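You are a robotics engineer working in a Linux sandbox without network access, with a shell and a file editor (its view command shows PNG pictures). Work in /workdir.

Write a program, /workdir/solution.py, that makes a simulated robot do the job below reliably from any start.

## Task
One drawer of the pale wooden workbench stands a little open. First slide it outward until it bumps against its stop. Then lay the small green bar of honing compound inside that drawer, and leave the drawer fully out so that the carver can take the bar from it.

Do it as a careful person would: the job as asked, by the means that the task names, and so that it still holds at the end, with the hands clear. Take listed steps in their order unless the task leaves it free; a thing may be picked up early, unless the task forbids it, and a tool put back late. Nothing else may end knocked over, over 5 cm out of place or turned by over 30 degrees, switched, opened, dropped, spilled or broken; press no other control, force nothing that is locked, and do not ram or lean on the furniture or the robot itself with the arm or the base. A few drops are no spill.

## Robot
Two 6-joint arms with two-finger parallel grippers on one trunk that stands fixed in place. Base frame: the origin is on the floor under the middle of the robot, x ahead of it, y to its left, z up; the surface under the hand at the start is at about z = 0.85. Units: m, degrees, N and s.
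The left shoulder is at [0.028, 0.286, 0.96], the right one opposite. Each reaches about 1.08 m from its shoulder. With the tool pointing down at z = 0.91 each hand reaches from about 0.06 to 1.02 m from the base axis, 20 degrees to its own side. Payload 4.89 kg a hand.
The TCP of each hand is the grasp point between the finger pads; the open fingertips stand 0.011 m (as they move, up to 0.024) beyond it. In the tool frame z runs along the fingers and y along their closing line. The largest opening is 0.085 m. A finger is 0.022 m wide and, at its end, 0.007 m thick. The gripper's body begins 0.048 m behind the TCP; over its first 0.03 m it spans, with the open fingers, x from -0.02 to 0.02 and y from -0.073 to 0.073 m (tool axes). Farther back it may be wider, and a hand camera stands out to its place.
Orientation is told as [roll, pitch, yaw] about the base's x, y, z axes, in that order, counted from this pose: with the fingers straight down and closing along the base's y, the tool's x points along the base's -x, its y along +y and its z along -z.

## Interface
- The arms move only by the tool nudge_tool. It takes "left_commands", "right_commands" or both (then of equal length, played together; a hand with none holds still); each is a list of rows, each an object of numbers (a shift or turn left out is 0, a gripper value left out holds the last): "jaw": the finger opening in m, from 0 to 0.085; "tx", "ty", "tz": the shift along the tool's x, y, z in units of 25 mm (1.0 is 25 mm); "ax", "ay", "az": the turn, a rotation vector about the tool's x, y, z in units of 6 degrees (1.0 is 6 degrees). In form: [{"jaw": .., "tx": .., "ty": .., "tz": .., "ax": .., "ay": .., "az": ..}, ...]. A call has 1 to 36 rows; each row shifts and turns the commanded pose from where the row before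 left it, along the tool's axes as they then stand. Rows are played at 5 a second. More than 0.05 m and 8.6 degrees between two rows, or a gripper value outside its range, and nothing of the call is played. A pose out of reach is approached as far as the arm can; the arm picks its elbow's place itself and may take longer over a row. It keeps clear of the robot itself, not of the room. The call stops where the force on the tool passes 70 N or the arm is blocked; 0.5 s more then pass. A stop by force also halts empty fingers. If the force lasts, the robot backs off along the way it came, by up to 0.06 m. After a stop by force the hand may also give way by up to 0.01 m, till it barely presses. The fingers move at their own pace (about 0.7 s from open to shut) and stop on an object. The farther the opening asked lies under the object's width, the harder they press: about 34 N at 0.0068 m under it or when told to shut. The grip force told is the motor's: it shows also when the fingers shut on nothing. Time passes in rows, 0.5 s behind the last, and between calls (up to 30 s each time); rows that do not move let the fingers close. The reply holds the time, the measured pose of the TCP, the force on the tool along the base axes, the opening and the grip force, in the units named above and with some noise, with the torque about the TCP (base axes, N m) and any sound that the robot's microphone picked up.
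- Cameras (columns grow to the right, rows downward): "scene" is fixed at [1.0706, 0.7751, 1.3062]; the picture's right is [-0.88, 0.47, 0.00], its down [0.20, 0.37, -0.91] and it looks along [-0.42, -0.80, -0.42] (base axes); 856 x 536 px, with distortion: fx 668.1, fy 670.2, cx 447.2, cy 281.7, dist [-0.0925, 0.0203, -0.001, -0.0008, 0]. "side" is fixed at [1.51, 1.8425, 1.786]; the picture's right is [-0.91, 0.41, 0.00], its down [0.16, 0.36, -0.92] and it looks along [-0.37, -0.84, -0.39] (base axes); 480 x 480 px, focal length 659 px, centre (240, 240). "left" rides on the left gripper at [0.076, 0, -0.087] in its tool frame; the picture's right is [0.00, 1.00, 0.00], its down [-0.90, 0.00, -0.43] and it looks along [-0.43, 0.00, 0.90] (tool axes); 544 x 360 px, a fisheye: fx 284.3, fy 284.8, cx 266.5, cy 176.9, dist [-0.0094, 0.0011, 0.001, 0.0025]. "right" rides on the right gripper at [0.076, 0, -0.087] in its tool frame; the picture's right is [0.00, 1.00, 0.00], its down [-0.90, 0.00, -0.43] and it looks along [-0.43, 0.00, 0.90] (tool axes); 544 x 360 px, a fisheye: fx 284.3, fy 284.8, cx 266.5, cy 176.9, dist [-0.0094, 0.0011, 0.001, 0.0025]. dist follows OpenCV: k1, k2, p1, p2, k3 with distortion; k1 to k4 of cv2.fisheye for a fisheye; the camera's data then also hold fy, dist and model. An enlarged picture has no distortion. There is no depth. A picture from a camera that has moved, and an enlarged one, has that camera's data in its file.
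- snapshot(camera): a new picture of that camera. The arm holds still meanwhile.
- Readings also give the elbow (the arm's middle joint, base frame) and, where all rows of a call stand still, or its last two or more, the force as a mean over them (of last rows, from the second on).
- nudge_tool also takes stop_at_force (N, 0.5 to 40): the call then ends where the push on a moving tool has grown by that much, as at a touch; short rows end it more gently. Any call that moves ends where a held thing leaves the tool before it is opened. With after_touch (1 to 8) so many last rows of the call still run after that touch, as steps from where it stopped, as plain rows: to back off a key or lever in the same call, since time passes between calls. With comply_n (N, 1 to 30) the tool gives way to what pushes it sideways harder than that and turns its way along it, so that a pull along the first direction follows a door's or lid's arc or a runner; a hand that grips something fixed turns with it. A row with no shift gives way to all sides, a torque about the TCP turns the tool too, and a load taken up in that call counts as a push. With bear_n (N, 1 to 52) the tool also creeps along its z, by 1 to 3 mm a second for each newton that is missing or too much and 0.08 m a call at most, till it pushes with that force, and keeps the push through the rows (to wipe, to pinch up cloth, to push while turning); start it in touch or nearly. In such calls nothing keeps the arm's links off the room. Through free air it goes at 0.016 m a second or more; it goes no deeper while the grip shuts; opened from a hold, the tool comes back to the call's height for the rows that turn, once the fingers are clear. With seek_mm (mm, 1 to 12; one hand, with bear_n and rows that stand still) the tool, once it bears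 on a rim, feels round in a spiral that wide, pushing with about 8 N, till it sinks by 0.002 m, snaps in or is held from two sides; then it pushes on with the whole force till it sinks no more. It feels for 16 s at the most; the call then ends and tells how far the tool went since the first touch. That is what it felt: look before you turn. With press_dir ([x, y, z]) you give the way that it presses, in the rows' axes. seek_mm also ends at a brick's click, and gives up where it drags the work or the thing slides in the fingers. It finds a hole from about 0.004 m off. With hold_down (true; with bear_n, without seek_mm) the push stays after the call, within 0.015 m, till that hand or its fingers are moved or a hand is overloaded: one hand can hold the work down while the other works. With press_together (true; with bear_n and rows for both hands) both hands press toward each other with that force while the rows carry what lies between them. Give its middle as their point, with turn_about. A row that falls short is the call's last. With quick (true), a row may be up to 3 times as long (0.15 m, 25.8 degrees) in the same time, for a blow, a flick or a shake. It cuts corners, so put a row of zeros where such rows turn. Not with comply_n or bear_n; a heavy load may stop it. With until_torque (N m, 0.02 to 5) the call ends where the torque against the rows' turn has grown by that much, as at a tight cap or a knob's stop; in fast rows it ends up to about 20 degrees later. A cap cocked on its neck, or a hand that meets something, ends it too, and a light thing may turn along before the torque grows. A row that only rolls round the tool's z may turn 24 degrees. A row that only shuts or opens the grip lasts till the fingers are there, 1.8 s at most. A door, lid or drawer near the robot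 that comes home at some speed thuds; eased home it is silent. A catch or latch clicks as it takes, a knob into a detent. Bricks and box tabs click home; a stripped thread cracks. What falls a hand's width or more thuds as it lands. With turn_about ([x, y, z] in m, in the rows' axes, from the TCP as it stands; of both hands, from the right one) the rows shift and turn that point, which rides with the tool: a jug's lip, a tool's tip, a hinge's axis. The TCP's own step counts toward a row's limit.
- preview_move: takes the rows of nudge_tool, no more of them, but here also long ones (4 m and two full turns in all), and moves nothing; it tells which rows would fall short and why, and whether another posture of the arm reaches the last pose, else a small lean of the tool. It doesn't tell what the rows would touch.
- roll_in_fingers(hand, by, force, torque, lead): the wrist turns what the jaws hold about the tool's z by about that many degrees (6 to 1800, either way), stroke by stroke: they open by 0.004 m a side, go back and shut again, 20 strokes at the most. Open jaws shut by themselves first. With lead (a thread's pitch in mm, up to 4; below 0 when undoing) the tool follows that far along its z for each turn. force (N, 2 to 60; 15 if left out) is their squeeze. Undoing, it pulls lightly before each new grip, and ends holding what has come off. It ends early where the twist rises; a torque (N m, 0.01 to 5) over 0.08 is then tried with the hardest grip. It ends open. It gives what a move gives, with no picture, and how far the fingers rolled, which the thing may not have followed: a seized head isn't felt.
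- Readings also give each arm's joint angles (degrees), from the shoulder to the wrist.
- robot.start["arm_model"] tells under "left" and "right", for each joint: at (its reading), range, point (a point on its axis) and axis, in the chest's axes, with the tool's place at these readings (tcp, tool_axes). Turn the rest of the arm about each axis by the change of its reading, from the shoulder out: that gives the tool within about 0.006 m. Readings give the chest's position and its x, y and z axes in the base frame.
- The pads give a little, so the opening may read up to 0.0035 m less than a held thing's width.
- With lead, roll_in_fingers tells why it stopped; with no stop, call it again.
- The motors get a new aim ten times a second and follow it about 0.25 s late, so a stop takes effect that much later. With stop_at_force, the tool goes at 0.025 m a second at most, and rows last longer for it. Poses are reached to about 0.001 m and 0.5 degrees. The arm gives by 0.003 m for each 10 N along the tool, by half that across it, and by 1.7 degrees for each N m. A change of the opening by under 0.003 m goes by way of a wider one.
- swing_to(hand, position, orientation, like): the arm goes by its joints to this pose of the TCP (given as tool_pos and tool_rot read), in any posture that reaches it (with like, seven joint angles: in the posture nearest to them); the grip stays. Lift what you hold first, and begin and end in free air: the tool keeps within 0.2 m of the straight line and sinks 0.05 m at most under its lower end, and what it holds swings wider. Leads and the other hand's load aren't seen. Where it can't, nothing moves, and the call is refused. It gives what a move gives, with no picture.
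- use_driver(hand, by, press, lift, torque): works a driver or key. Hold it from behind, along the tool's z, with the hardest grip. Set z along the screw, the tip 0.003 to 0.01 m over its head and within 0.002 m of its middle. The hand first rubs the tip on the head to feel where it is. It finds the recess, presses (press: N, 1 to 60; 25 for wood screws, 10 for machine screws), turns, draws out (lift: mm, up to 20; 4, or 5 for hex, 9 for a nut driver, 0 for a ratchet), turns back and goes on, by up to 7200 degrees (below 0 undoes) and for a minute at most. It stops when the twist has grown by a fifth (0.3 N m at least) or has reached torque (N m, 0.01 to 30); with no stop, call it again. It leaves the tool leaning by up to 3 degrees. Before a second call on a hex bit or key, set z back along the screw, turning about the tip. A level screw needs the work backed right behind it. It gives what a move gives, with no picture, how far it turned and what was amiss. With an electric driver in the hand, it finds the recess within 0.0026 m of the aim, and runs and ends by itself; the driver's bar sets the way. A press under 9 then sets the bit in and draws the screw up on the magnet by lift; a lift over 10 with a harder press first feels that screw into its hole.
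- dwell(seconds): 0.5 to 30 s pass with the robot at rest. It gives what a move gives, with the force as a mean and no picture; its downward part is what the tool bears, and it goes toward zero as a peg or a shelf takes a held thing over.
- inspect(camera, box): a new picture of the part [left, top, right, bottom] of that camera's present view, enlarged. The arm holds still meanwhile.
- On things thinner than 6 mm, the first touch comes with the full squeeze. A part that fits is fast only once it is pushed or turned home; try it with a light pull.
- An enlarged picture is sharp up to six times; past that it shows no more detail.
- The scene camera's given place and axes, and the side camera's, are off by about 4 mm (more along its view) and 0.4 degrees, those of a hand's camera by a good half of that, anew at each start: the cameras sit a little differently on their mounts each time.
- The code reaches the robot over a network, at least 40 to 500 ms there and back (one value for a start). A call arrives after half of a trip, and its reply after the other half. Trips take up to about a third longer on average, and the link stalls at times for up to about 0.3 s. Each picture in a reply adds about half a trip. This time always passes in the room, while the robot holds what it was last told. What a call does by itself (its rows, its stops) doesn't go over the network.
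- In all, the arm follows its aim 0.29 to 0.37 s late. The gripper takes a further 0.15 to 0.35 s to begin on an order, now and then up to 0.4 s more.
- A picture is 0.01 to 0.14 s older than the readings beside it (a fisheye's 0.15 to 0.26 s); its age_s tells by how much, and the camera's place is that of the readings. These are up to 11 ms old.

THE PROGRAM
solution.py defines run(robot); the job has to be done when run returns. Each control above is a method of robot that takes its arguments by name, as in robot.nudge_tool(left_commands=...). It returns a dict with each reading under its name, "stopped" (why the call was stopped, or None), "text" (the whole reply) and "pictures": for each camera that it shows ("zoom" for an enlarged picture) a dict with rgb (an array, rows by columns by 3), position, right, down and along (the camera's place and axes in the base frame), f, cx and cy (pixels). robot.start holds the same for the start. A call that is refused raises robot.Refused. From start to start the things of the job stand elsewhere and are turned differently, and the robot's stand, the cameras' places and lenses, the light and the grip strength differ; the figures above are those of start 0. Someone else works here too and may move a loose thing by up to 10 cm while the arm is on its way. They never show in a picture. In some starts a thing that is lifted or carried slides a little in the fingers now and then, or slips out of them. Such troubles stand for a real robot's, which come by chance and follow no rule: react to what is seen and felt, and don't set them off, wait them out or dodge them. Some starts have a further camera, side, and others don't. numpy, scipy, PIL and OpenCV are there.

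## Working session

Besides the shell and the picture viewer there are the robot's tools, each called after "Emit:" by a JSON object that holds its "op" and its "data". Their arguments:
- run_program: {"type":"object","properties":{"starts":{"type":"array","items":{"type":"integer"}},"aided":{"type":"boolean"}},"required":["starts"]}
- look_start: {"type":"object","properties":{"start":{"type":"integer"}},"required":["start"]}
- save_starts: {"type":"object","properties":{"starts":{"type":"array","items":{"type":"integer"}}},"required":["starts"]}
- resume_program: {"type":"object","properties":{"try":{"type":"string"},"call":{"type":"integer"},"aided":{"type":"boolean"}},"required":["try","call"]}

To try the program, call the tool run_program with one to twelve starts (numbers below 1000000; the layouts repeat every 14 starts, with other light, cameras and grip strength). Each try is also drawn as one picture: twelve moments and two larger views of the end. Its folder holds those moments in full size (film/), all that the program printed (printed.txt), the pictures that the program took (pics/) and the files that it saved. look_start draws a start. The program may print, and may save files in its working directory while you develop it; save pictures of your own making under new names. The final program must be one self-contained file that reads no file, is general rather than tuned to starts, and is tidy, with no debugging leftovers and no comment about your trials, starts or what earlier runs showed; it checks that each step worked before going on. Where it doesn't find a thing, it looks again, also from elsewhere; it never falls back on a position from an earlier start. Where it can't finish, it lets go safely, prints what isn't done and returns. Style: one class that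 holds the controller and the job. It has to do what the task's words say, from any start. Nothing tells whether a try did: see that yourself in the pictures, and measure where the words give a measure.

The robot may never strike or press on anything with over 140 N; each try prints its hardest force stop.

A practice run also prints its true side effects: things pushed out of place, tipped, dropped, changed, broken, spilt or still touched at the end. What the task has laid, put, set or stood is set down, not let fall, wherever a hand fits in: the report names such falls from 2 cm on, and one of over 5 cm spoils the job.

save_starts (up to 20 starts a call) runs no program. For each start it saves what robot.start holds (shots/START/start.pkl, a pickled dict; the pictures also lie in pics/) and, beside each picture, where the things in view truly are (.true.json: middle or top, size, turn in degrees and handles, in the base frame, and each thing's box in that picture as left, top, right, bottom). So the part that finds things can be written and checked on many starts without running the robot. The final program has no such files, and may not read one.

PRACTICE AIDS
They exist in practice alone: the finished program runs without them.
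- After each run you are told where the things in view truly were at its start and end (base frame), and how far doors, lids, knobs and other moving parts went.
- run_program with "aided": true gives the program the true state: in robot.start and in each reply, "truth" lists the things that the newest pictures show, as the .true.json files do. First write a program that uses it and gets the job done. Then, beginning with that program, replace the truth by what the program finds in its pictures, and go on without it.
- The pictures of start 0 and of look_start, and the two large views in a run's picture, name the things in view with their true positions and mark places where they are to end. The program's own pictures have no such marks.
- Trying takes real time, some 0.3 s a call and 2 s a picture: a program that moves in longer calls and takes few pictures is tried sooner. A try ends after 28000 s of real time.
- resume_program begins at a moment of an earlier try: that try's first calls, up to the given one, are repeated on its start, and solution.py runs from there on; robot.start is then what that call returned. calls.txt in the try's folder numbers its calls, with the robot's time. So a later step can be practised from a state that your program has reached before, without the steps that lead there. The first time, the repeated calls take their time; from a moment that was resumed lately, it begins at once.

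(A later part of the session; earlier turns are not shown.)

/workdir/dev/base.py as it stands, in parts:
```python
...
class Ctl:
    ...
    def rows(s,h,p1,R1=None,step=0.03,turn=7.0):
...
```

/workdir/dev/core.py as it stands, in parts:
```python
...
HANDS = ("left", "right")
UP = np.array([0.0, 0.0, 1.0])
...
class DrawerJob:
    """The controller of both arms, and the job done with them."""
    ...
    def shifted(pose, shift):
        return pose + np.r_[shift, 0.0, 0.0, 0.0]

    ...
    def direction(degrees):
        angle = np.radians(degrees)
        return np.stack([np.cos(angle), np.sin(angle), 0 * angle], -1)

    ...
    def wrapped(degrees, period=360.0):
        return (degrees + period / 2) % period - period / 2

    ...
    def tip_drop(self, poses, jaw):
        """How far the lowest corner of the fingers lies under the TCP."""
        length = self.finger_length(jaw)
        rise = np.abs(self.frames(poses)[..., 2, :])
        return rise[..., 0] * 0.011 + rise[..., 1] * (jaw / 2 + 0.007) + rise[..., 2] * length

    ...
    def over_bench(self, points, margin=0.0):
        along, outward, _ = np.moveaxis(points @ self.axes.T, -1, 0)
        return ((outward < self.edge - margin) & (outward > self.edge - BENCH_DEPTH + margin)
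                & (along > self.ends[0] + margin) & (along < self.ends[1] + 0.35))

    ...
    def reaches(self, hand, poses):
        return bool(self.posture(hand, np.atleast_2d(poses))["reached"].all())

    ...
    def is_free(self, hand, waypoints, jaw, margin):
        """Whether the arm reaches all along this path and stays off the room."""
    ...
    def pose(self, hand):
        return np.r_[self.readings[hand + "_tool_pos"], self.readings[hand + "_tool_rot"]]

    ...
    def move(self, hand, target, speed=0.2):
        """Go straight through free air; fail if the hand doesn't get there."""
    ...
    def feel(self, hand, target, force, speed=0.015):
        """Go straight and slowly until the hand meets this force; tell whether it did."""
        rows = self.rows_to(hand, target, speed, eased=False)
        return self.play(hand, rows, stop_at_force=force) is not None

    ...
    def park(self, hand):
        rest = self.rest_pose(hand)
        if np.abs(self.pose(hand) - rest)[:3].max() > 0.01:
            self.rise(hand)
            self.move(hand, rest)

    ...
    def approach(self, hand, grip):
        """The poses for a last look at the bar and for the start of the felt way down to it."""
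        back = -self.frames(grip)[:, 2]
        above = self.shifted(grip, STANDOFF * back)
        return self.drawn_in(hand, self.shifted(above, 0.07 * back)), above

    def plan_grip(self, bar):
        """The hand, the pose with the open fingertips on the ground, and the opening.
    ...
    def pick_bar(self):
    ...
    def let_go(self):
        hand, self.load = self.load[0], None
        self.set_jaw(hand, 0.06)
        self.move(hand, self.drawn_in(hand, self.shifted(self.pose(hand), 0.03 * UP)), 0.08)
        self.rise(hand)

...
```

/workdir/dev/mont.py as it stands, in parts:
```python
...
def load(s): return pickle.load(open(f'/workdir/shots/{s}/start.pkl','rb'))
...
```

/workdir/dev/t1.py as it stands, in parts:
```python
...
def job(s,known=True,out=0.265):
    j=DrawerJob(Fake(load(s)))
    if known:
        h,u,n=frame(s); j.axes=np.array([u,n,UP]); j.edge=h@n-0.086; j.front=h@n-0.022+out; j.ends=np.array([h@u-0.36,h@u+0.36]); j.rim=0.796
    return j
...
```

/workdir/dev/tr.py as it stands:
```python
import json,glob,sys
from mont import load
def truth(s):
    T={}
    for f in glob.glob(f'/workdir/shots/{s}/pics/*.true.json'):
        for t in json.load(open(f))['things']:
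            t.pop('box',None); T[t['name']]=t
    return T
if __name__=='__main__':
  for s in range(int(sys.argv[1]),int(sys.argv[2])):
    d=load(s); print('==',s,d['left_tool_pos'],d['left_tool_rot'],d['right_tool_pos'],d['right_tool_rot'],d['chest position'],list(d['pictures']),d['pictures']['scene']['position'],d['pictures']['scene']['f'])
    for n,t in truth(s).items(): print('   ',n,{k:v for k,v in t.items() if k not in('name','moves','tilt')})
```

View /workdir/dev/a.png

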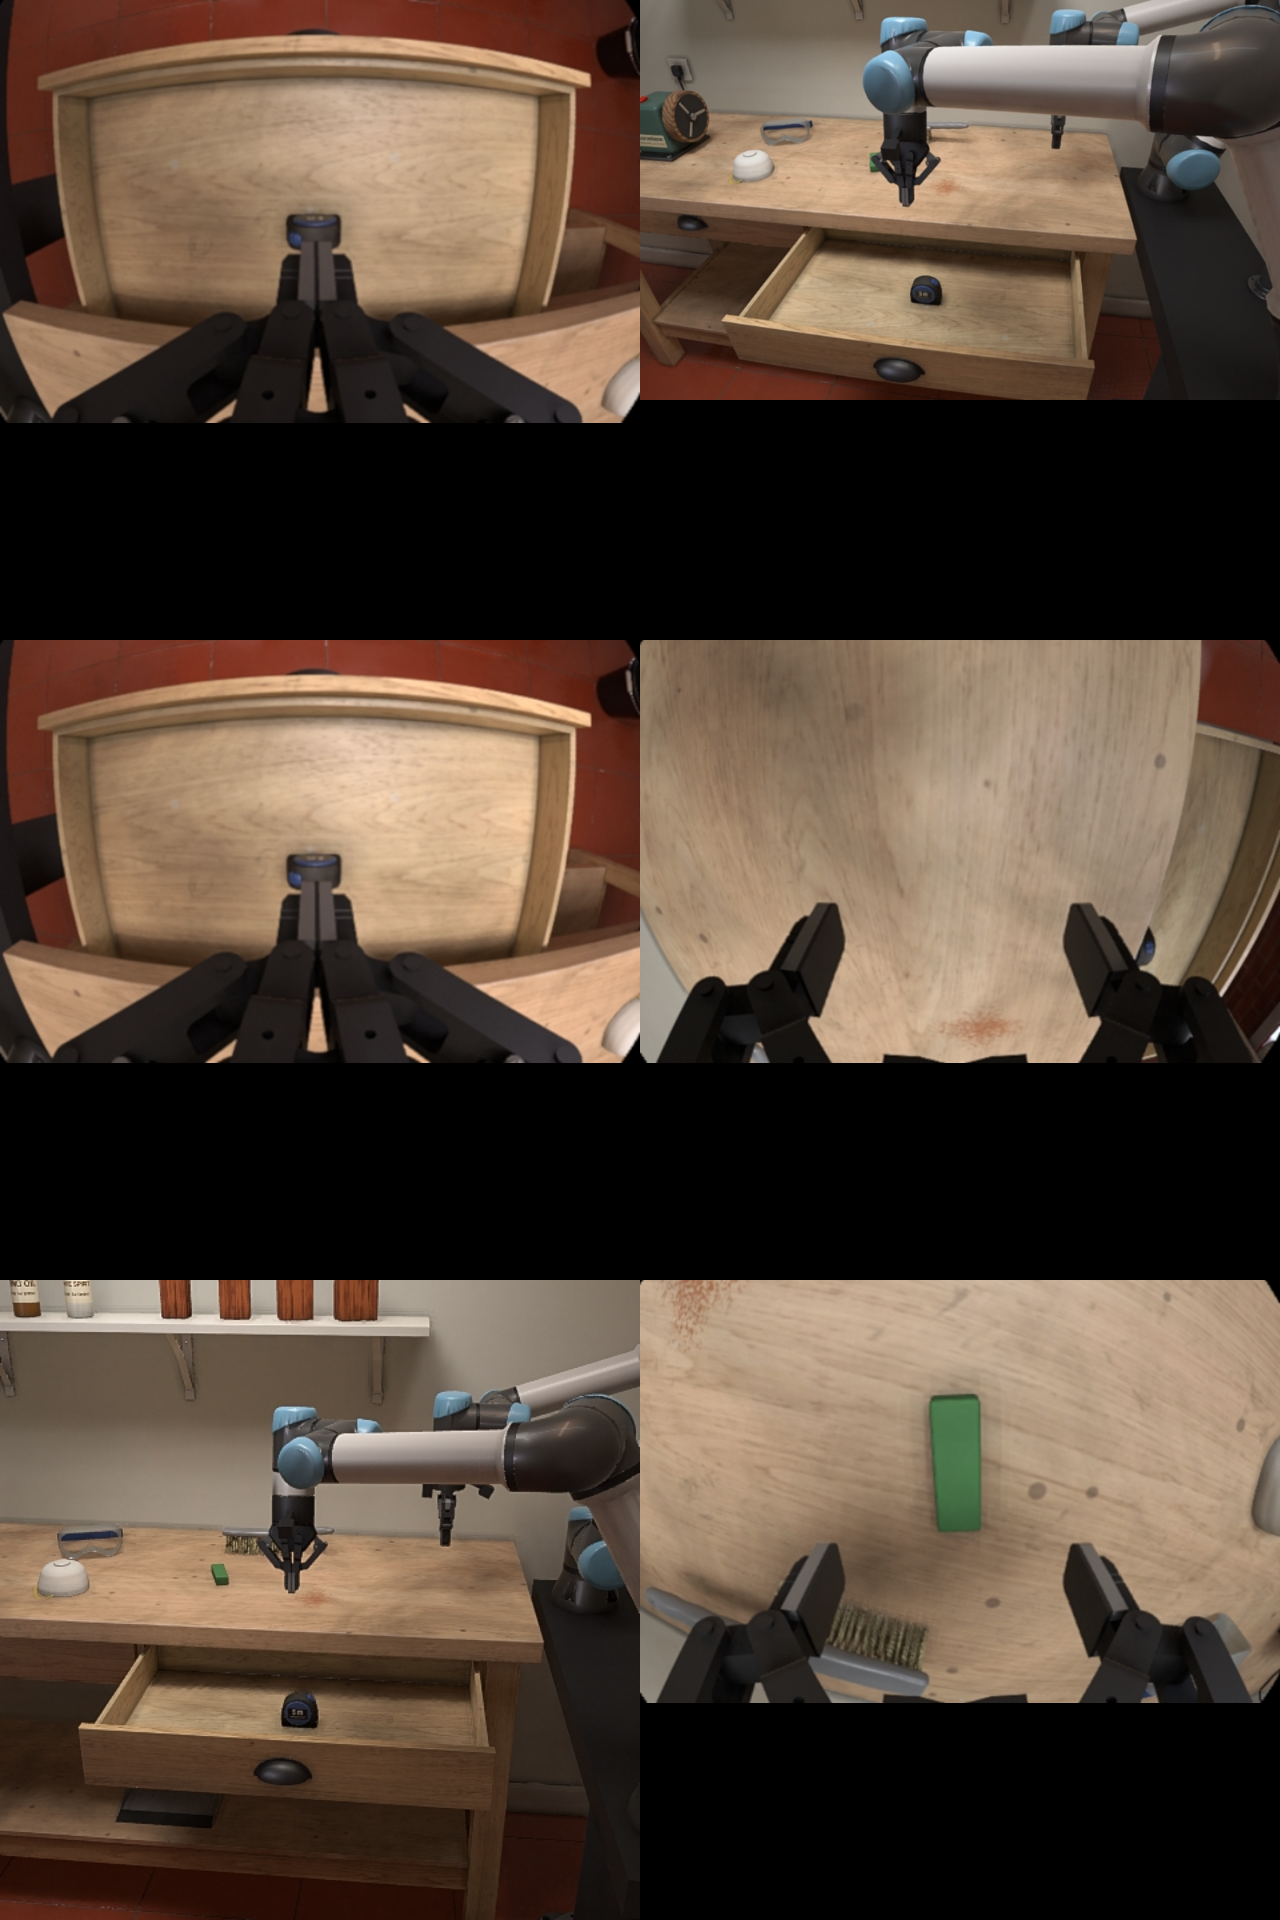

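Emit:
{"op": "run_program", "data": {"starts": [5000,5002,5003,5004,5005,5006,5007,5008,5009,5010,5011,5012]}}

```text
start 5000: the program ran to its end; ended at 131 s after 57 calls; force stops 0; side effects: none; picture: runs/010_start5000/film.png
truly, at the start (base frame, m): right side bench drawer middle [0.777, -0.188, 0.711], slid to 0.12 (shut 0.0, open 0.385); honing compound bar middle [1.019, -0.39, 0.861], turned -166.0 degrees; right side bench drawer inside top [0.777, -0.242, 0.691], turned 180.0 degrees
truly, at the end (base frame, m): right side bench drawer middle [0.778, 0.077, 0.711], slid to 0.385 (shut 0.0, open 0.385); honing compound bar middle [0.62, 0.087, 0.702], turned -180.0 degrees; right side bench drawer inside top [0.778, 0.023, 0.691], turned 180.0 degrees
truly, parts that move: right side bench drawer slides from 0 (shut) to 385 (open) mm: 120 at the start, 120 to 385 on the way, 385 at the end
The drawer came up against its stop, 0.326 m out from the bench.
Done: the drawer is fully out and the bar lies in it.

start 5002: the program ran to its end; ended at 134 s after 52 calls; force stops 0; side effects: none; picture: runs/010_start5002/film.png
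truly, at the start (base frame, m): right side bench drawer middle [0.777, -0.188, 0.711], slid to 0.12 (shut 0.0, open 0.385); honing compound bar middle [0.921, -0.173, 0.861], turned 20.0 degrees; right side bench drawer inside top [0.777, -0.242, 0.691], turned 180.0 degrees
truly, at the end (base frame, m): right side bench drawer middle [0.778, 0.077, 0.711], slid to 0.385 (shut 0.0, open 0.385); honing compound bar middle [0.6, 0.093, 0.702], turned 0.0 degrees; right side bench drawer inside top [0.778, 0.023, 0.691], turned 180.0 degrees
truly, parts that move: right side bench drawer slides from 0 (shut) to 385 (open) mm: 120 at the start, 120 to 385 on the way, 385 at the end
The drawer came up against its stop, 0.331 m out from the bench.
Done: the drawer is fully out and the bar lies in it.

start 5003: the program ran to its end; ended at 132 s after 53 calls; force stops 0; side effects: none; picture: runs/010_start5003/film.png
truly, at the start (base frame, m): right side bench drawer middle [0.677, -0.188, 0.711], slid to 0.12 (shut 0.0, open 0.385); honing compound bar middle [0.911, -0.343, 0.861], turned 109.0 degrees; right side bench drawer inside top [0.677, -0.242, 0.691], turned 180.0 degrees; tape measure middle [0.677, -0.242, 0.724], turned 180.0 degrees
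truly, at the end (base frame, m): right side bench drawer middle [0.678, 0.077, 0.711], slid to 0.385 (shut 0.0, open 0.385); honing compound bar middle [0.508, 0.088, 0.702], turned -180.0 degrees; right side bench drawer inside top [0.678, 0.023, 0.691], turned 180.0 degrees
truly, parts that move: right side bench drawer slides from 0 (shut) to 385 (open) mm: 120 at the start, 120 to 385 on the way, 385 at the end
The drawer came up against its stop, 0.333 m out from the bench.
Done: the drawer is fully out and the bar lies in it.

start 5004: the program ran to its end; ended at 126 s after 50 calls; force stops 0; side effects: none; picture: runs/010_start5004/film.png
truly, at the start (base frame, m): right side bench drawer middle [0.777, -0.188, 0.711], slid to 0.12 (shut 0.0, open 0.385); honing compound bar middle [0.957, -0.269, 0.861], turned -49.0 degrees; tape measure middle [0.777, -0.242, 0.724], turned 180.0 degrees; hand brush middle [0.9, -0.53, 0.889], turned -2.0 degrees
truly, at the end (base frame, m): right side bench drawer middle [0.778, 0.077, 0.711], slid to 0.385 (shut 0.0, open 0.385); honing compound bar middle [0.628, 0.089, 0.702], turned 0.0 degrees; right side bench drawer inside top [0.778, 0.023, 0.691], turned 180.0 degrees
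truly, parts that move: right side bench drawer slides from 0 (shut) to 385 (open) mm: 120 at the start, 120 to 385 on the way, 385 at the end
The drawer came up against its stop, 0.329 m out from the bench.
Done: the drawer is fully out and the bar lies in it.

start 5005: the program ran to its end; ended at 173 s after 69 calls; force stops 0; side effects: none; picture: runs/010_start5005/film.png
truly, at the start (base frame, m): right side bench drawer middle [0.727, -0.138, 0.711], slid to 0.12 (shut 0.0, open 0.385); honing compound bar middle [1.032, -0.167, 0.861], turned -13.0 degrees; tape measure middle [0.727, -0.192, 0.724], turned 180.0 degrees
truly, at the end (base frame, m): right side bench drawer middle [0.728, 0.127, 0.711], slid to 0.385 (shut 0.0, open 0.385); honing compound bar middle [0.568, 0.148, 0.702], turned 0.0 degrees; right side bench drawer inside top [0.728, 0.073, 0.691], turned 180.0 degrees
truly, parts that move: right side bench drawer slides from 0 (shut) to 385 (open) mm: 120 at the start, 120 to 385 on the way, 385 at the end
The drawer came up against its stop, 0.318 m out from the bench.
Done: the drawer is fully out and the bar lies in it.

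start 5006: the program ran to its end; ended at 128 s after 50 calls; force stops 0; side effects: none; picture: runs/010_start5006/film.png
truly, at the start (base frame, m): right side bench drawer middle [0.677, -0.188, 0.711], slid to 0.12 (shut 0.0, open 0.385); honing compound bar middle [0.839, -0.383, 0.861], turned -55.0 degrees; right side bench drawer inside top [0.677, -0.242, 0.691], turned 180.0 degrees
truly, at the end (base frame, m): right side bench drawer middle [0.678, 0.077, 0.711], slid to 0.385 (shut 0.0, open 0.385); honing compound bar middle [0.5, 0.085, 0.702], turned -1.0 degrees; right side bench drawer inside top [0.678, 0.023, 0.691], turned 180.0 degrees
truly, parts that move: right side bench drawer slides from 0 (shut) to 385 (open) mm: 120 at the start, 120 to 385 on the way, 385 at the end
The drawer came up against its stop, 0.334 m out from the bench.
Done: the drawer is fully out and the bar lies in it.

start 5007: the program ran to its end; ended at 151 s after 50 calls; force stops 0; side effects: none; picture: runs/010_start5007/film.png
truly, at the start (base frame, m): right side bench drawer middle [0.677, -0.188, 0.711], slid to 0.12 (shut 0.0, open 0.385); honing compound bar middle [0.931, -0.172, 0.861], turned 155.0 degrees; right side bench drawer inside top [0.677, -0.242, 0.691], turned 180.0 degrees; tape measure middle [0.677, -0.242, 0.724], turned 180.0 degrees
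truly, at the end (base frame, m): right side bench drawer middle [0.678, 0.077, 0.711], slid to 0.385 (shut 0.0, open 0.385); honing compound bar middle [0.5, 0.09, 0.702], turned 180.0 degrees; right side bench drawer inside top [0.678, 0.023, 0.691], turned 180.0 degrees
truly, parts that move: right side bench drawer slides from 0 (shut) to 385 (open) mm: 120 at the start, 120 to 385 on the way, 385 at the end
The drawer came up against its stop, 0.329 m out from the bench.
Done: the drawer is fully out and the bar lies in it.

start 5008: the program ran to its end; ended at 128 s after 48 calls; force stops 0; side effects: none; picture: runs/010_start5008/film.png
truly, at the start (base frame, m): right side bench drawer middle [0.677, -0.238, 0.711], slid to 0.12 (shut 0.0, open 0.385); honing compound bar middle [0.937, -0.328, 0.861], turned -96.0 degrees; right side bench drawer inside top [0.677, -0.292, 0.691], turned 180.0 degrees; tape measure middle [0.677, -0.292, 0.724], turned 180.0 degrees
truly, at the end (base frame, m): right side bench drawer middle [0.678, 0.027, 0.711], slid to 0.385 (shut 0.0, open 0.385); honing compound bar middle [0.515, 0.036, 0.702], turned -180.0 degrees; right side bench drawer inside top [0.677, -0.027, 0.691], turned 180.0 degrees
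truly, parts that move: right side bench drawer slides from 0 (shut) to 385 (open) mm: 120 at the start, 120 to 385 on the way, 385 at the end
The drawer came up against its stop, 0.331 m out from the bench.
Done: the drawer is fully out and the bar lies in it.

start 5009: the program ran to its end; ended at 149 s after 52 calls; force stops 0; side effects: none; picture: runs/010_start5009/film.png
truly, at the start (base frame, m): right side bench drawer middle [0.727, -0.188, 0.711], slid to 0.12 (shut 0.0, open 0.385); honing compound bar middle [1.032, -0.387, 0.861], turned -38.0 degrees; right side bench drawer inside top [0.727, -0.242, 0.691], turned 180.0 degrees
truly, at the end (base frame, m): right side bench drawer middle [0.728, 0.077, 0.711], slid to 0.385 (shut 0.0, open 0.385); honing compound bar middle [0.575, 0.094, 0.702], turned 0.0 degrees; right side bench drawer inside top [0.728, 0.023, 0.691], turned 180.0 degrees
truly, parts that move: right side bench drawer slides from 0 (shut) to 385 (open) mm: 120 at the start, 120 to 385 on the way, 385 at the end
The drawer came up against its stop, 0.325 m out from the bench.
Done: the drawer is fully out and the bar lies in it.

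start 5010: the program ran to its end; ended at 131 s after 51 calls; force stops 0; side effects: none; picture: runs/010_start5010/film.png
truly, at the start (base frame, m): right side bench drawer middle [0.727, -0.238, 0.711], slid to 0.12 (shut 0.0, open 0.385); honing compound bar middle [0.966, -0.374, 0.861], turned -70.0 degrees; right side bench drawer inside top [0.727, -0.292, 0.691], turned 180.0 degrees; tape measure middle [0.727, -0.292, 0.724], turned 180.0 degrees; hand brush middle [0.85, -0.58, 0.889], turned -2.0 degrees
truly, at the end (base frame, m): right side bench drawer middle [0.728, 0.027, 0.711], slid to 0.385 (shut 0.0, open 0.385); honing compound bar middle [0.578, 0.043, 0.702], turned 0.0 degrees; right side bench drawer inside top [0.727, -0.027, 0.691], turned 180.0 degrees
truly, parts that move: right side bench drawer slides from 0 (shut) to 385 (open) mm: 120 at the start, 120 to 385 on the way, 385 at the end
The drawer came up against its stop, 0.325 m out from the bench.
Done: the drawer is fully out and the bar lies in it.

start 5011: the program ran to its end; ended at 172 s after 72 calls; force stops 0; side effects: none; picture: runs/010_start5011/film.png
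truly, at the start (base frame, m): right side bench drawer middle [0.778, -0.187, 0.711], slid to 0.12 (shut 0.0, open 0.385); honing compound bar middle [1.069, -0.135, 0.861], turned -154.0 degrees
truly, at the end (base frame, m): right side bench drawer middle [0.778, 0.078, 0.711], slid to 0.385 (shut 0.0, open 0.385); honing compound bar middle [0.593, 0.089, 0.702], turned -180.0 degrees; right side bench drawer inside top [0.778, 0.023, 0.691], turned -180.0 degrees
truly, parts that move: right side bench drawer slides from 0 (shut) to 385 (open) mm: 120 at the start, 120 to 385 on the way, 385 at the end
The drawer came up against its stop, 0.329 m out from the bench.
Done: the drawer is fully out and the bar lies in it.

start 5012: the program ran to its end; ended at 133 s after 50 calls; force stops 0; side effects: none; picture: runs/010_start5012/film.png
truly, at the start (base frame, m): right side bench drawer middle [0.728, -0.187, 0.711], slid to 0.12 (shut 0.0, open 0.385); honing compound bar middle [0.903, -0.231, 0.861], turned -172.0 degrees
truly, at the end (base frame, m): right side bench drawer middle [0.728, 0.078, 0.711], slid to 0.385 (shut 0.0, open 0.385); honing compound bar middle [0.571, 0.089, 0.702], turned 180.0 degrees; right side bench drawer inside top [0.728, 0.023, 0.691], turned -180.0 degrees
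truly, parts that move: right side bench drawer slides from 0 (shut) to 385 (open) mm: 120 at the start, 120 to 385 on the way, 385 at the end
The drawer came up against its stop, 0.327 m out from the bench.
Done: the drawer is fully out and the bar lies in it.
```

```bash
cd /workdir/dev; cat g2.py; cat col.py | head -30; cat > g3.py <<'EOF'
from t1 import *
import multiprocessing as mp
def one(a):
    s,k=a; rng=np.random.default_rng(100*s+k); j=job(s); b=truth(s)['honing compound bar']
    r=0.1*np.sqrt(rng.uniform(0.25,1)); an=rng.uniform(0,360)
    foot=np.r_[np.array(b['centre'][:2])+r*j.direction(an)[:2],0.85]; hd=b['yaw']+rng.uniform(-30,30)
    if not j.over_bench(foot,0.03): return None
    try:
        h,p,jaw=j.plan_grip({'foot':foot,'heading':hd})
    except RuntimeError: return (s,foot,hd,None)
    return (s,foot,hd,p)
with mp.Pool(4) as P: R=[r for r in P.map(one,[(s,k) for s in range(14) for k in range(30)]) if r]
print(len(R),'fail',sum(r[3] is None for r in R))
for s,foot,hd,p in R:
    if p is None or abs(p[4])>=45 or abs(p[3])>6 or abs(DrawerJob.wrapped(p[5]-hd,180))>31: print(s,foot[:2].round(3),round(hd),None if p is None else (p[3:].round(0),round(DrawerJob.wrapped(p[5]-hd,180))))
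EOF
time python g3.py
```

```text
from base import *
from mont import *
from tr import truth
def tri(obs):
    A=np.zeros((3,3));b=np.zeros(3)
    for s,uv in obs:
        p=load(s)['pictures']['scene']; h=np.array(truth(s)['right side bench drawer']['handles'][0]); h[2]=0
        d=rays(p,uv)[0]; M=np.eye(3)-np.outer(d,d); A+=M; b+=M@(p['position']-h)
    return np.linalg.solve(A,b)
print('shelf front top corner',tri([(5,(516,43.3)),(7,(357,33.3)),(8,(351.3,50))]))
print('shelf front bottom corner',tri([(5,(516,50.5)),(7,(357,42.7)),(8,(351.3,59.5))]))
print('bench corner front',tri([(0,(619,244)),(1,(594,268)),(8,(535,278)),(12,(648,259)),(7,(543,267))]))
print('bench corner back',tri([(0,(459,163)),(1,(390,228)),(8,(345,256)),(12,(525,139)),(7,(358,237))]))
print('bracket bottom',tri([(2,(243,107)),(8,(248,139)),(7,(256,123)),(6,(482,31)),(0,(311,26)),(1,(250,86))]))
print('bracket 2 bottom',tri([(8,(63,154)),(7,(64,141)),(6,(292,30)),(0,(65,39))]))
print('bracket tip',tri([(7,(311.7,42.7)),(8,(307.7,58.3)),(2,(307,3))]))
from base import *
from mont import *
from tr import truth
import os
S=sorted(map(int,os.listdir('../shots')))
def frame(s):
    d=truth(s)['right side bench drawer']; n=np.array(d['axis']); n/=np.linalg.norm(n); u=np.cross(n,UP); h=np.array(d['handles'][0]); h[2]=0
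    return h,u,n
def stats(p,X):
    hsv=cv2.cvtColor(cv2.GaussianBlur(p['rgb'],(0,0),1).astype(np.float32)/255,cv2.COLOR_RGB2HSV)
    uv=project(p,X).reshape(-1,2); H,W=hsv.shape[:2]
    ok=(uv[:,0]>5)&(uv[:,0]<W-5)&(uv[:,1]>5)&(uv[:,1]<(200 if p.get('model')=='fisheye' else H-1))
    if ok.sum()<1: return np.full((3,3),np.nan)
    v=hsv[uv[ok,1].round().astype(int),uv[ok,0].round().astype(int)]; v[:,0]=(v[:,0]+60)%360-60
    return np.percentile(v,[5,50,95],axis=0)
if __name__=='__main__':
    R={k:[] for k in ['wood_r','floor_r','floor_l','bar_scene','wood_scene','bar_side']}
    for s in S:
        P=load(s)['pictures']; h,u,n=frame(s)
        a,b=np.meshgrid(np.linspace(-.4,.3,40),np.linspace(-.45,-.11,20)); X=h+a[...,None]*u+b[...,None]*n+0.85*UP
        R['wood_r'].append(stats(P['right'],X)); R['wood_scene'].append(stats(P['scene'],X))
        a,b=np.meshgrid(np.linspace(-.2,.3,40),np.linspace(0.03,0.1,20)); X=h+a[...,None]*u+b[...,None]*n+0.8*UP
        R['floor_r'].append(stats(P['right'],X)); R['floor_l'].append(stats(P['left'],X+0.06*n))
        c=np.array(truth(s)['honing compound bar']['centre']); X=c+np.array([[0,0,0.011],[0,0,0],[0,0,0.005]])
        R['bar_scene'].append(stats(P['scene'],X))
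        if 'side' in P: R['bar_side'].append(stats(P['side'],X))
    np.set_printoptions(precision=2,suppress=True,linewidth=200)
    for k,v in R.items():
        v=np.array(v); print(k,len(v),'min of p5',np.nanmin(v[:,0],0),'medians',np.nanmin(v[:,1],0),np.nanmax(v[:,1],0),'max of p95',np.nanmax(v[:,2],0))
406 fail 8
1 [ 1.052 -0.438] 81 (array([-10., -20.,  51.]), -30)
1 [ 1.05  -0.368] 79 (array([-10., -25.,  64.]), -15)
2 [ 1.112 -0.362] -136 (array([ -5., -45.,  29.]), -15)
2 [ 0.993 -0.473] -139 (array([-10.,   0.,  41.]), 0)
6 [ 1.022 -0.266] -78 (array([ 10., -25., -63.]), 15)
7 [ 1.125 -0.195] 5 (array([  0., -45.,   5.]), 0)
7 [ 1.1   -0.129] -4 (array([  5., -45.,  -4.]), 0)
7 [ 1.109 -0.17 ] 12 (array([  0., -45.,  12.]), 0)
7 [ 1.087 -0.132] 1 (array([  5., -45.,   1.]), 0)
7 [ 1.081 -0.113] -25 (array([  5., -45., -10.]), 15)
7 [ 1.101 -0.123] -31 (array([ 10., -45.,  -1.]), 30)
7 [ 1.072 -0.114] 10 (array([  0., -45.,  10.]), 0)
7 [ 1.108 -0.222] -1 (array([  5., -45.,  -1.]), 0)
7 [ 1.085 -0.13 ] -20 (array([  0., -45.,  -5.]), 15)
7 [ 1.094 -0.214] -18 (array([  5., -45., -18.]), 0)
7 [ 1.088 -0.227] -32 (array([  0., -45., -17.]), 15)
7 [ 1.126 -0.19 ] 7 (array([  0., -45.,   7.]), 0)
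7 [ 1.104 -0.215] 16 (array([  0., -45.,  16.]), 0)
11 [ 1.118 -0.346] -19 (array([  0., -45.,  -4.]), 15)
11 [ 1.109 -0.361] -19 (array([  0., -45., -19.]), 0)
11 [ 1.107 -0.439] -57 (array([  5., -45., -42.]), 15)
11 [ 1.126 -0.357] -14 (array([  0., -45., -14.]), 0)
11 [ 1.079 -0.443] -67 (array([  5., -45., -52.]), 15)
12 [ 1.025 -0.424] -93 (array([ 10., -20., -78.]), 15)
12 [ 1.03 -0.43] -92 (array([ 10., -25., -77.]), 15)
13 [ 1.101 -0.177] -173 (array([  5., -45.,   7.]), 0)
13 [ 1.127 -0.165] -138 None
13 [ 1.136 -0.209] -168 None
13 [ 1.164 -0.128] -135 None
13 [ 1.103 -0.184] -171 (array([  0., -45.,   9.]), 0)
13 [ 1.098 -0.189] -171 (array([  0., -45.,   9.]), 0)
13 [ 1.131 -0.127] -131 None
13 [ 1.14 -0.13] -152 None
13 [ 1.107 -0.19 ] -132 (array([ -5., -45.,  33.]), -15)
13 [ 1.161 -0.161] -160 None
13 [ 1.092 -0.21 ] -127 (array([  0., -45.,  38.]), -15)
13 [ 1.141 -0.184] -127 None
13 [ 1.14  -0.179] -139 None
real	0m21.992s
user	0m40.125s
sys	0m2.707s
```

```bash
cd /workdir/dev; cat > g4.py <<'EOF'
from t1 import *
j=job(13)
for hand in HANDS:
  for y in (-0.13,-0.39):
    out=[]
    for pitch in (0,-15,-30,-40,-45,-50,-55,-60,-65):
        best=0;free=0
        for x in np.arange(0.8,1.3,0.005):
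            p=np.array([x,y,0.85,0,pitch,np.degrees(np.arctan2(y-j.arms[hand]['base'][1],x))]); p[2]+=j.tip_drop(p,0.064)
            if j.reaches(hand,p): best=x
            if j.is_free(hand,[*j.approach(hand,p),p],0.064,0.01): free=x
        out.append('%d: %.3f/%.3f'%(pitch,best,free))
    print(hand,y,out)
print(j.arms)
EOF
python g4.py
```

```text
left -0.13 ['0: 0.000/0.000', '-15: 0.855/0.855', '-30: 0.920/0.920', '-40: 0.955/0.955', '-45: 0.965/0.965', '-50: 0.975/0.855', '-55: 0.980/0.000', '-60: 0.985/0.000', '-65: 0.985/0.000']
left -0.39 ['0: 0.000/0.000', '-15: 0.000/0.000', '-30: 0.000/0.000', '-40: 0.000/0.000', '-45: 0.000/0.000', '-50: 0.000/0.000', '-55: 0.000/0.000', '-60: 0.000/0.000', '-65: 0.000/0.000']
right -0.13 ['0: 0.915/0.905', '-15: 0.985/0.985', '-30: 1.040/1.040', '-40: 1.065/1.065', '-45: 1.080/1.080', '-50: 1.085/0.000', '-55: 1.090/0.000', '-60: 1.095/0.000', '-65: 1.095/0.000']
right -0.39 ['0: 0.960/0.955', '-15: 1.025/1.025', '-30: 1.080/1.080', '-40: 1.110/1.110', '-45: 1.120/1.120', '-50: 1.125/0.000', '-55: 1.130/0.000', '-60: 1.135/0.000', '-65: 1.135/0.000']
{'left': {'base': array([0.0599, 0.4202, 0.96  ]), 'upper': np.float64(0.4249936428885996), 'fore': np.float64(0.39192614661758207), 'offset': np.float64(-0.13402952999999995), 'wrist': np.float64(0.09993900999999993), 'tool': np.float64(0.2420068)}, 'right': {'base': array([ 0.0599, -0.4198,  0.96  ]), 'upper': np.float64(0.4250281185289975), 'fore': np.float64(0.3920117962835266), 'offset': np.float64(0.13395396999999998), 'wrist': np.float64(0.09996126999999995), 'tool': np.float64(0.24199003000000002)}}
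```

```bash
cd /workdir/dev; cat > fault.py <<'EOF'


import os as _os
_rng=np.random.default_rng(int.from_bytes(_os.urandom(4),'little'))
_F={'slips':0,'stale':None,'left':None}
MOVE,SLIPS=True,1
def _relocate(self):
    self.pick_bar(); hand,foot=self.load; start=self.pose(hand)
    old=start[:3]+Rotation.from_euler('z',start[5],degrees=True).apply(foot)
    for _ in range(300):
        d=_rng.uniform(0.07,0.1)*self.direction(_rng.uniform(0,360)); yaw=start[5]+_rng.uniform(-40,40)
        if not self.over_bench(old+d,0.03): continue
        for pitch in (start[4],):
            down=np.r_[old+d-Rotation.from_euler('z',yaw,degrees=True).apply(foot),start[3],pitch,yaw]
            over=self.shifted(down,0.03*UP)
            if self.is_free(hand,[start,over,down],0.06,0.005): break
        else: continue
        self.move(hand,over,0.12); self.feel(hand,self.shifted(down,-0.01*UP),4.0); self.let_go(); self.park(hand)
        print('TEST moved bar from',old[:2].round(3),'to',(old+d)[:2].round(3),'turned',round(yaw-start[5]))
        _F['stale']={'foot':old,'heading':start[5],'misfit':0.0}; self.clutter=self.clutter[self.clutter[:,2]<0.8]
        return
_stow=DrawerJob.stow_bar; _first=[True]
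def _st(self):
    if _first[0]:
        _first[0]=False
        if MOVE: _relocate(self)
        _F['slips']=SLIPS; _F['left']=_rng.integers(0,48)
    _stow(self)
DrawerJob.stow_bar=_st
_fb=DrawerJob.find_bar
def _f(self):
    b,_F['stale']=_F['stale'],None
    return b or _fb(self)
DrawerJob.find_bar=_f
_pl=DrawerJob.play
def _pp(self,hand,rows,**k):
    if _F['slips'] and self.load is not None and self.load[0]==hand and 'tx' in rows[0]:
        if _F['left']<len(rows):
            n=int(_F['left']); _F['slips']-=1; _F['left']=_rng.integers(0,30)
            rest=rows[n:n+3]
            if _pl(self,hand,rows[:n]+[{**rest[0],'jaw':0.04}]+rest[1:]+[{},{}],**k) : pass
            print('TEST slip at',self.pose(hand).round(3))
            _pl(self,hand,[{},{},{}]); _pl(self,hand,[{'jaw':0.0}])
            return 'the held thing left the tool'
        _F['left']-=len(rows)
    return _pl(self,hand,rows,**k)
DrawerJob.play=_pp
EOF
cat core.py dbg.py fault.py > ../solution.py
```

```text
(no output)
```

Emit:
{"op": "run_program", "data": {"starts": [0,1,2,4,5,6,7,8,9,10,11,12]}}

```text
start 0: the program ran to its end; ended at 192 s after 85 calls; force stops 0; side effects: none; picture: runs/011_start0/film.png
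truly, at the start (base frame, m): right side bench drawer middle [0.727, -0.188, 0.711], slid to 0.12 (shut 0.0, open 0.385); honing compound bar middle [0.903, -0.231, 0.861], turned -173.0 degrees; right side bench drawer inside top [0.727, -0.242, 0.691], turned 180.0 degrees; tape measure middle [0.727, -0.242, 0.724], turned 180.0 degrees; hand brush middle [0.85, -0.53, 0.889], turned -2.0 degrees
truly, at the end (base frame, m): right side bench drawer middle [0.728, 0.077, 0.711], slid to 0.385 (shut 0.0, open 0.385); honing compound bar middle [0.551, 0.089, 0.702], turned -180.0 degrees; right side bench drawer inside top [0.728, 0.023, 0.691], turned 180.0 degrees
truly, parts that move: right side bench drawer slides from 0 (shut) to 385 (open) mm: 120 at the start, 120 to 385 on the way, 385 at the end
The drawer came up against its stop, 0.329 m out from the bench.
TEST moved bar from [ 0.902 -0.231] to [ 0.895 -0.135] turned -40
TEST slip at [ 0.549 -0.147  0.912  0.     0.4    0.2  ]
Trouble: the held thing left the tool.
Done: the drawer is fully out and the bar lies in it.

start 1: the program ran to its end; ended at 192 s after 87 calls; force stops 0; side effects: none; picture: runs/011_start1/film.png
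truly, at the start (base frame, m): right side bench drawer middle [0.677, -0.238, 0.711], slid to 0.12 (shut 0.0, open 0.385); honing compound bar middle [0.962, -0.401, 0.861], turned 94.0 degrees; right side bench drawer inside top [0.677, -0.292, 0.691], turned 180.0 degrees; tape measure middle [0.677, -0.292, 0.724], turned 180.0 degrees
truly, at the end (base frame, m): right side bench drawer middle [0.678, 0.027, 0.711], slid to 0.385 (shut 0.0, open 0.385); honing compound bar middle [0.52, 0.037, 0.702], turned -180.0 degrees; right side bench drawer inside top [0.677, -0.027, 0.691], turned 180.0 degrees
truly, parts that move: right side bench drawer slides from 0 (shut) to 385 (open) mm: 120 at the start, 120 to 385 on the way, 385 at the end
The drawer came up against its stop, 0.326 m out from the bench.
TEST moved bar from [ 0.955 -0.4  ] to [ 0.885 -0.362] turned -39
TEST slip at [  0.695  -0.278   0.912   0.2     0.1   -59.1  ]
Trouble: the held thing left the tool.
Done: the drawer is fully out and the bar lies in it.

start 2: the program ran to its end; ended at 197 s after 88 calls; force stops 0; side effects: none; picture: runs/011_start2/film.png
truly, at the start (base frame, m): right side bench drawer middle [0.777, -0.188, 0.711], slid to 0.12 (shut 0.0, open 0.385); honing compound bar middle [1.019, -0.39, 0.861], turned -166.0 degrees; right side bench drawer inside top [0.777, -0.242, 0.691], turned 180.0 degrees
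truly, at the end (base frame, m): right side bench drawer middle [0.778, 0.077, 0.711], slid to 0.385 (shut 0.0, open 0.385); honing compound bar middle [0.622, 0.086, 0.702], turned 180.0 degrees; right side bench drawer inside top [0.778, 0.023, 0.691], turned 180.0 degrees
truly, parts that move: right side bench drawer slides from 0 (shut) to 385 (open) mm: 120 at the start, 120 to 385 on the way, 385 at the end
The drawer came up against its stop, 0.329 m out from the bench.
TEST moved bar from [ 1.015 -0.394] to [ 0.982 -0.307] turned -35
TEST slip at [  0.62   -0.093   0.914  -0.1   -10.1    -0.2  ]
Trouble: the held thing left the tool.
Done: the drawer is fully out and the bar lies in it.

start 4: the program ran to its end; ended at 192 s after 87 calls; force stops 0; side effects: compound was dropped, not set down; honing compound bar was let fall 19 cm into its place; picture: runs/011_start4/film.png
truly, at the start (base frame, m): right side bench drawer middle [0.777, -0.188, 0.711], slid to 0.12 (shut 0.0, open 0.385); honing compound bar middle [0.921, -0.173, 0.861], turned 20.0 degrees; right side bench drawer inside top [0.777, -0.242, 0.691], turned 180.0 degrees
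truly, at the end (base frame, m): right side bench drawer middle [0.778, 0.077, 0.711], slid to 0.385 (shut 0.0, open 0.385); honing compound bar middle [0.596, 0.089, 0.702], turned 1.0 degrees; right side bench drawer inside top [0.778, 0.023, 0.691], turned 180.0 degrees
truly, parts that move: right side bench drawer slides from 0 (shut) to 385 (open) mm: 120 at the start, 120 to 385 on the way, 385 at the end
The drawer came up against its stop, 0.325 m out from the bench.
TEST moved bar from [ 0.923 -0.174] to [ 0.845 -0.149] turned 2
TEST slip at [ 0.595  0.077  0.911  0.     0.    -0.1  ]
Trouble: the held thing left the tool.
Done: the drawer is fully out and the bar lies in it.

start 5: the program ran to its end; ended at 198 s after 87 calls; force stops 0; side effects: none; picture: runs/011_start5/film.png
truly, at the start (base frame, m): right side bench drawer middle [0.677, -0.188, 0.711], slid to 0.12 (shut 0.0, open 0.385); honing compound bar middle [0.911, -0.343, 0.861], turned 109.0 degrees; right side bench drawer inside top [0.677, -0.242, 0.691], turned 180.0 degrees; tape measure middle [0.677, -0.242, 0.724], turned 180.0 degrees; hand brush middle [0.8, -0.53, 0.889], turned -2.0 degrees
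truly, at the end (base frame, m): right side bench drawer middle [0.678, 0.077, 0.711], slid to 0.385 (shut 0.0, open 0.385); honing compound bar middle [0.502, 0.091, 0.702], turned 180.0 degrees; right side bench drawer inside top [0.678, 0.023, 0.691], turned 180.0 degrees
truly, parts that move: right side bench drawer slides from 0 (shut) to 385 (open) mm: 120 at the start, 120 to 385 on the way, 385 at the end
The drawer came up against its stop, 0.328 m out from the bench.
TEST moved bar from [ 0.909 -0.341] to [ 0.817 -0.381] turned 15
TEST slip at [  0.759  -0.34    0.911  -0.1     0.1   -45.4  ]
Trouble: the held thing left the tool.
Done: the drawer is fully out and the bar lies in it.

start 6: the program ran to its end; ended at 198 s after 92 calls; force stops 0; side effects: none; picture: runs/011_start6/film.png
truly, at the start (base frame, m): right side bench drawer middle [0.777, -0.188, 0.711], slid to 0.12 (shut 0.0, open 0.385); honing compound bar middle [0.957, -0.269, 0.861], turned -49.0 degrees; right side bench drawer inside top [0.777, -0.242, 0.691], turned 180.0 degrees
truly, at the end (base frame, m): right side bench drawer middle [0.778, 0.077, 0.711], slid to 0.385 (shut 0.0, open 0.385); honing compound bar middle [0.599, 0.088, 0.702], turned 0.0 degrees; right side bench drawer inside top [0.778, 0.023, 0.691], turned 180.0 degrees
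truly, parts that move: right side bench drawer slides from 0 (shut) to 385 (open) mm: 120 at the start, 120 to 385 on the way, 385 at the end
The drawer came up against its stop, 0.328 m out from the bench.
TEST moved bar from [ 0.953 -0.268] to [ 0.927 -0.19 ] turned -6
TEST slip at [ 0.597 -0.051  0.913 -0.2    0.2    0.1  ]
Trouble: the held thing left the tool.
Done: the drawer is fully out and the bar lies in it.

start 7: the program ran to its end; ended at 183 s after 84 calls; force stops 0; side effects: none; picture: runs/011_start7/film.png
truly, at the start (base frame, m): right side bench drawer middle [0.727, -0.138, 0.711], slid to 0.12 (shut 0.0, open 0.385); honing compound bar middle [1.032, -0.167, 0.861], turned -13.0 degrees
truly, at the end (base frame, m): right side bench drawer middle [0.728, 0.127, 0.711], slid to 0.385 (shut 0.0, open 0.385); honing compound bar middle [0.57, 0.138, 0.702], turned 0.0 degrees; right side bench drawer inside top [0.728, 0.073, 0.691], turned 180.0 degrees
truly, parts that move: right side bench drawer slides from 0 (shut) to 385 (open) mm: 120 at the start, 120 to 385 on the way, 385 at the end
The drawer came up against its stop, 0.328 m out from the bench.
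TEST moved bar from [ 1.02  -0.163] to [ 1.017 -0.247] turned 15
TEST slip at [  0.971  -0.237   0.914  -0.1   -20.1     1.2  ]
Trouble: the held thing left the tool.
Done: the drawer is fully out and the bar lies in it.

start 8: the program ran to its end; ended at 207 s after 90 calls; force stops 0; side effects: none; picture: runs/011_start8/film.png
truly, at the start (base frame, m): right side bench drawer middle [0.677, -0.188, 0.711], slid to 0.12 (shut 0.0, open 0.385); honing compound bar middle [0.839, -0.383, 0.861], turned -55.0 degrees; tape measure middle [0.677, -0.242, 0.724], turned 180.0 degrees; hand brush middle [0.8, -0.53, 0.889], turned -2.0 degrees
truly, at the end (base frame, m): right side bench drawer middle [0.678, 0.077, 0.711], slid to 0.385 (shut 0.0, open 0.385); honing compound bar middle [0.502, 0.085, 0.702], turned 0.0 degrees; right side bench drawer inside top [0.678, 0.023, 0.691], turned 180.0 degrees
truly, parts that move: right side bench drawer slides from 0 (shut) to 385 (open) mm: 120 at the start, 120 to 385 on the way, 385 at the end
The drawer came up against its stop, 0.330 m out from the bench.
TEST moved bar from [ 0.841 -0.385] to [ 0.802 -0.457] turned -33
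TEST slip at [  0.501  -0.126   0.914   0.1   -10.2   -45.5  ]
Trouble: the held thing left the tool.
Done: the drawer is fully out and the bar lies in it.

start 9: the program ran to its end; ended at 194 s after 85 calls; force stops 0; side effects: none; picture: runs/011_start9/film.png
truly, at the start (base frame, m): right side bench drawer middle [0.677, -0.188, 0.711], slid to 0.12 (shut 0.0, open 0.385); honing compound bar middle [0.931, -0.172, 0.861], turned 155.0 degrees; right side bench drawer inside top [0.677, -0.242, 0.691], turned 180.0 degrees; tape measure middle [0.677, -0.242, 0.724], turned 180.0 degrees
truly, at the end (base frame, m): right side bench drawer middle [0.678, 0.077, 0.711], slid to 0.385 (shut 0.0, open 0.385); honing compound bar middle [0.505, 0.087, 0.702], turned -179.0 degrees; right side bench drawer inside top [0.678, 0.023, 0.691], turned 180.0 degrees
truly, parts that move: right side bench drawer slides from 0 (shut) to 385 (open) mm: 120 at the start, 120 to 385 on the way, 385 at the end
The drawer came up against its stop, 0.330 m out from the bench.
TEST moved bar from [ 0.929 -0.167] to [ 0.942 -0.265] turned -36
TEST slip at [  0.58   -0.164   0.912   0.2    -5.1   -10.9  ]
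Trouble: the held thing left the tool.
Done: the drawer is fully out and the bar lies in it.

start 10: the program ran to its end; ended at 189 s after 85 calls; force stops 0; side effects: compound was dropped, not set down; honing compound bar was let fall 19 cm into its place; picture: runs/011_start10/film.png
truly, at the start (base frame, m): right side bench drawer middle [0.677, -0.238, 0.711], slid to 0.12 (shut 0.0, open 0.385); honing compound bar middle [0.937, -0.328, 0.861], turned -96.0 degrees; right side bench drawer inside top [0.677, -0.292, 0.691], turned 180.0 degrees; tape measure middle [0.677, -0.292, 0.724], turned 180.0 degrees; hand brush middle [0.8, -0.58, 0.889], turned -2.0 degrees
truly, at the end (base frame, m): right side bench drawer middle [0.678, 0.027, 0.711], slid to 0.385 (shut 0.0, open 0.385); honing compound bar middle [0.513, 0.036, 0.702], turned -180.0 degrees; right side bench drawer inside top [0.677, -0.027, 0.691], turned 180.0 degrees
truly, parts that move: right side bench drawer slides from 0 (shut) to 385 (open) mm: 120 at the start, 120 to 385 on the way, 385 at the end
The drawer came up against its stop, 0.327 m out from the bench.
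TEST moved bar from [ 0.941 -0.326] to [ 0.862 -0.349] turned 0
TEST slip at [ 0.518  0.033  0.911  0.    -0.4    0.5  ]
Trouble: the held thing left the tool.
Done: the drawer is fully out and the bar lies in it.

start 11: the program ran to its end; ended at 207 s after 83 calls; force stops 0; side effects: none; picture: runs/011_start11/film.png
truly, at the start (base frame, m): right side bench drawer middle [0.727, -0.188, 0.711], slid to 0.12 (shut 0.0, open 0.385); honing compound bar middle [1.032, -0.387, 0.861], turned -38.0 degrees; right side bench drawer inside top [0.727, -0.242, 0.691], turned 180.0 degrees; hand brush middle [0.85, -0.53, 0.889], turned -2.0 degrees; tape measure middle [0.727, -0.242, 0.724], turned 180.0 degrees
truly, at the end (base frame, m): right side bench drawer middle [0.728, 0.077, 0.711], slid to 0.385 (shut 0.0, open 0.385); honing compound bar middle [0.57, 0.089, 0.702], turned 0.0 degrees; right side bench drawer inside top [0.728, 0.023, 0.691], turned 180.0 degrees
truly, parts that move: right side bench drawer slides from 0 (shut) to 385 (open) mm: 120 at the start, 120 to 385 on the way, 385 at the end
The drawer came up against its stop, 0.327 m out from the bench.
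TEST moved bar from [ 1.022 -0.384] to [ 1.002 -0.311] turned 31
TEST slip at [  0.897  -0.28    0.914   0.    -10.1    -5.8  ]
Trouble: the held thing left the tool.
Done: the drawer is fully out and the bar lies in it.

start 12: the program ran to its end; ended at 189 s after 85 calls; force stops 0; side effects: none; picture: runs/011_start12/film.png
truly, at the start (base frame, m): right side bench drawer middle [0.728, -0.237, 0.711], slid to 0.12 (shut 0.0, open 0.385); honing compound bar middle [0.966, -0.374, 0.861], turned -70.0 degrees
truly, at the end (base frame, m): right side bench drawer middle [0.728, 0.028, 0.711], slid to 0.385 (shut 0.0, open 0.385); honing compound bar middle [0.551, 0.036, 0.702], turned 0.0 degrees; right side bench drawer inside top [0.728, -0.027, 0.691], turned -180.0 degrees
truly, parts that move: right side bench drawer slides from 0 (shut) to 385 (open) mm: 120 at the start, 120 to 385 on the way, 385 at the end
The drawer came up against its stop, 0.330 m out from the bench.
TEST moved bar from [ 0.967 -0.371] to [ 0.888 -0.343] turned -11
TEST slip at [  0.888  -0.343   0.9    -0.1     0.1   -82.1  ]
Trouble: the held thing left the tool.
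Done: the drawer is fully out and the bar lies in it.
```

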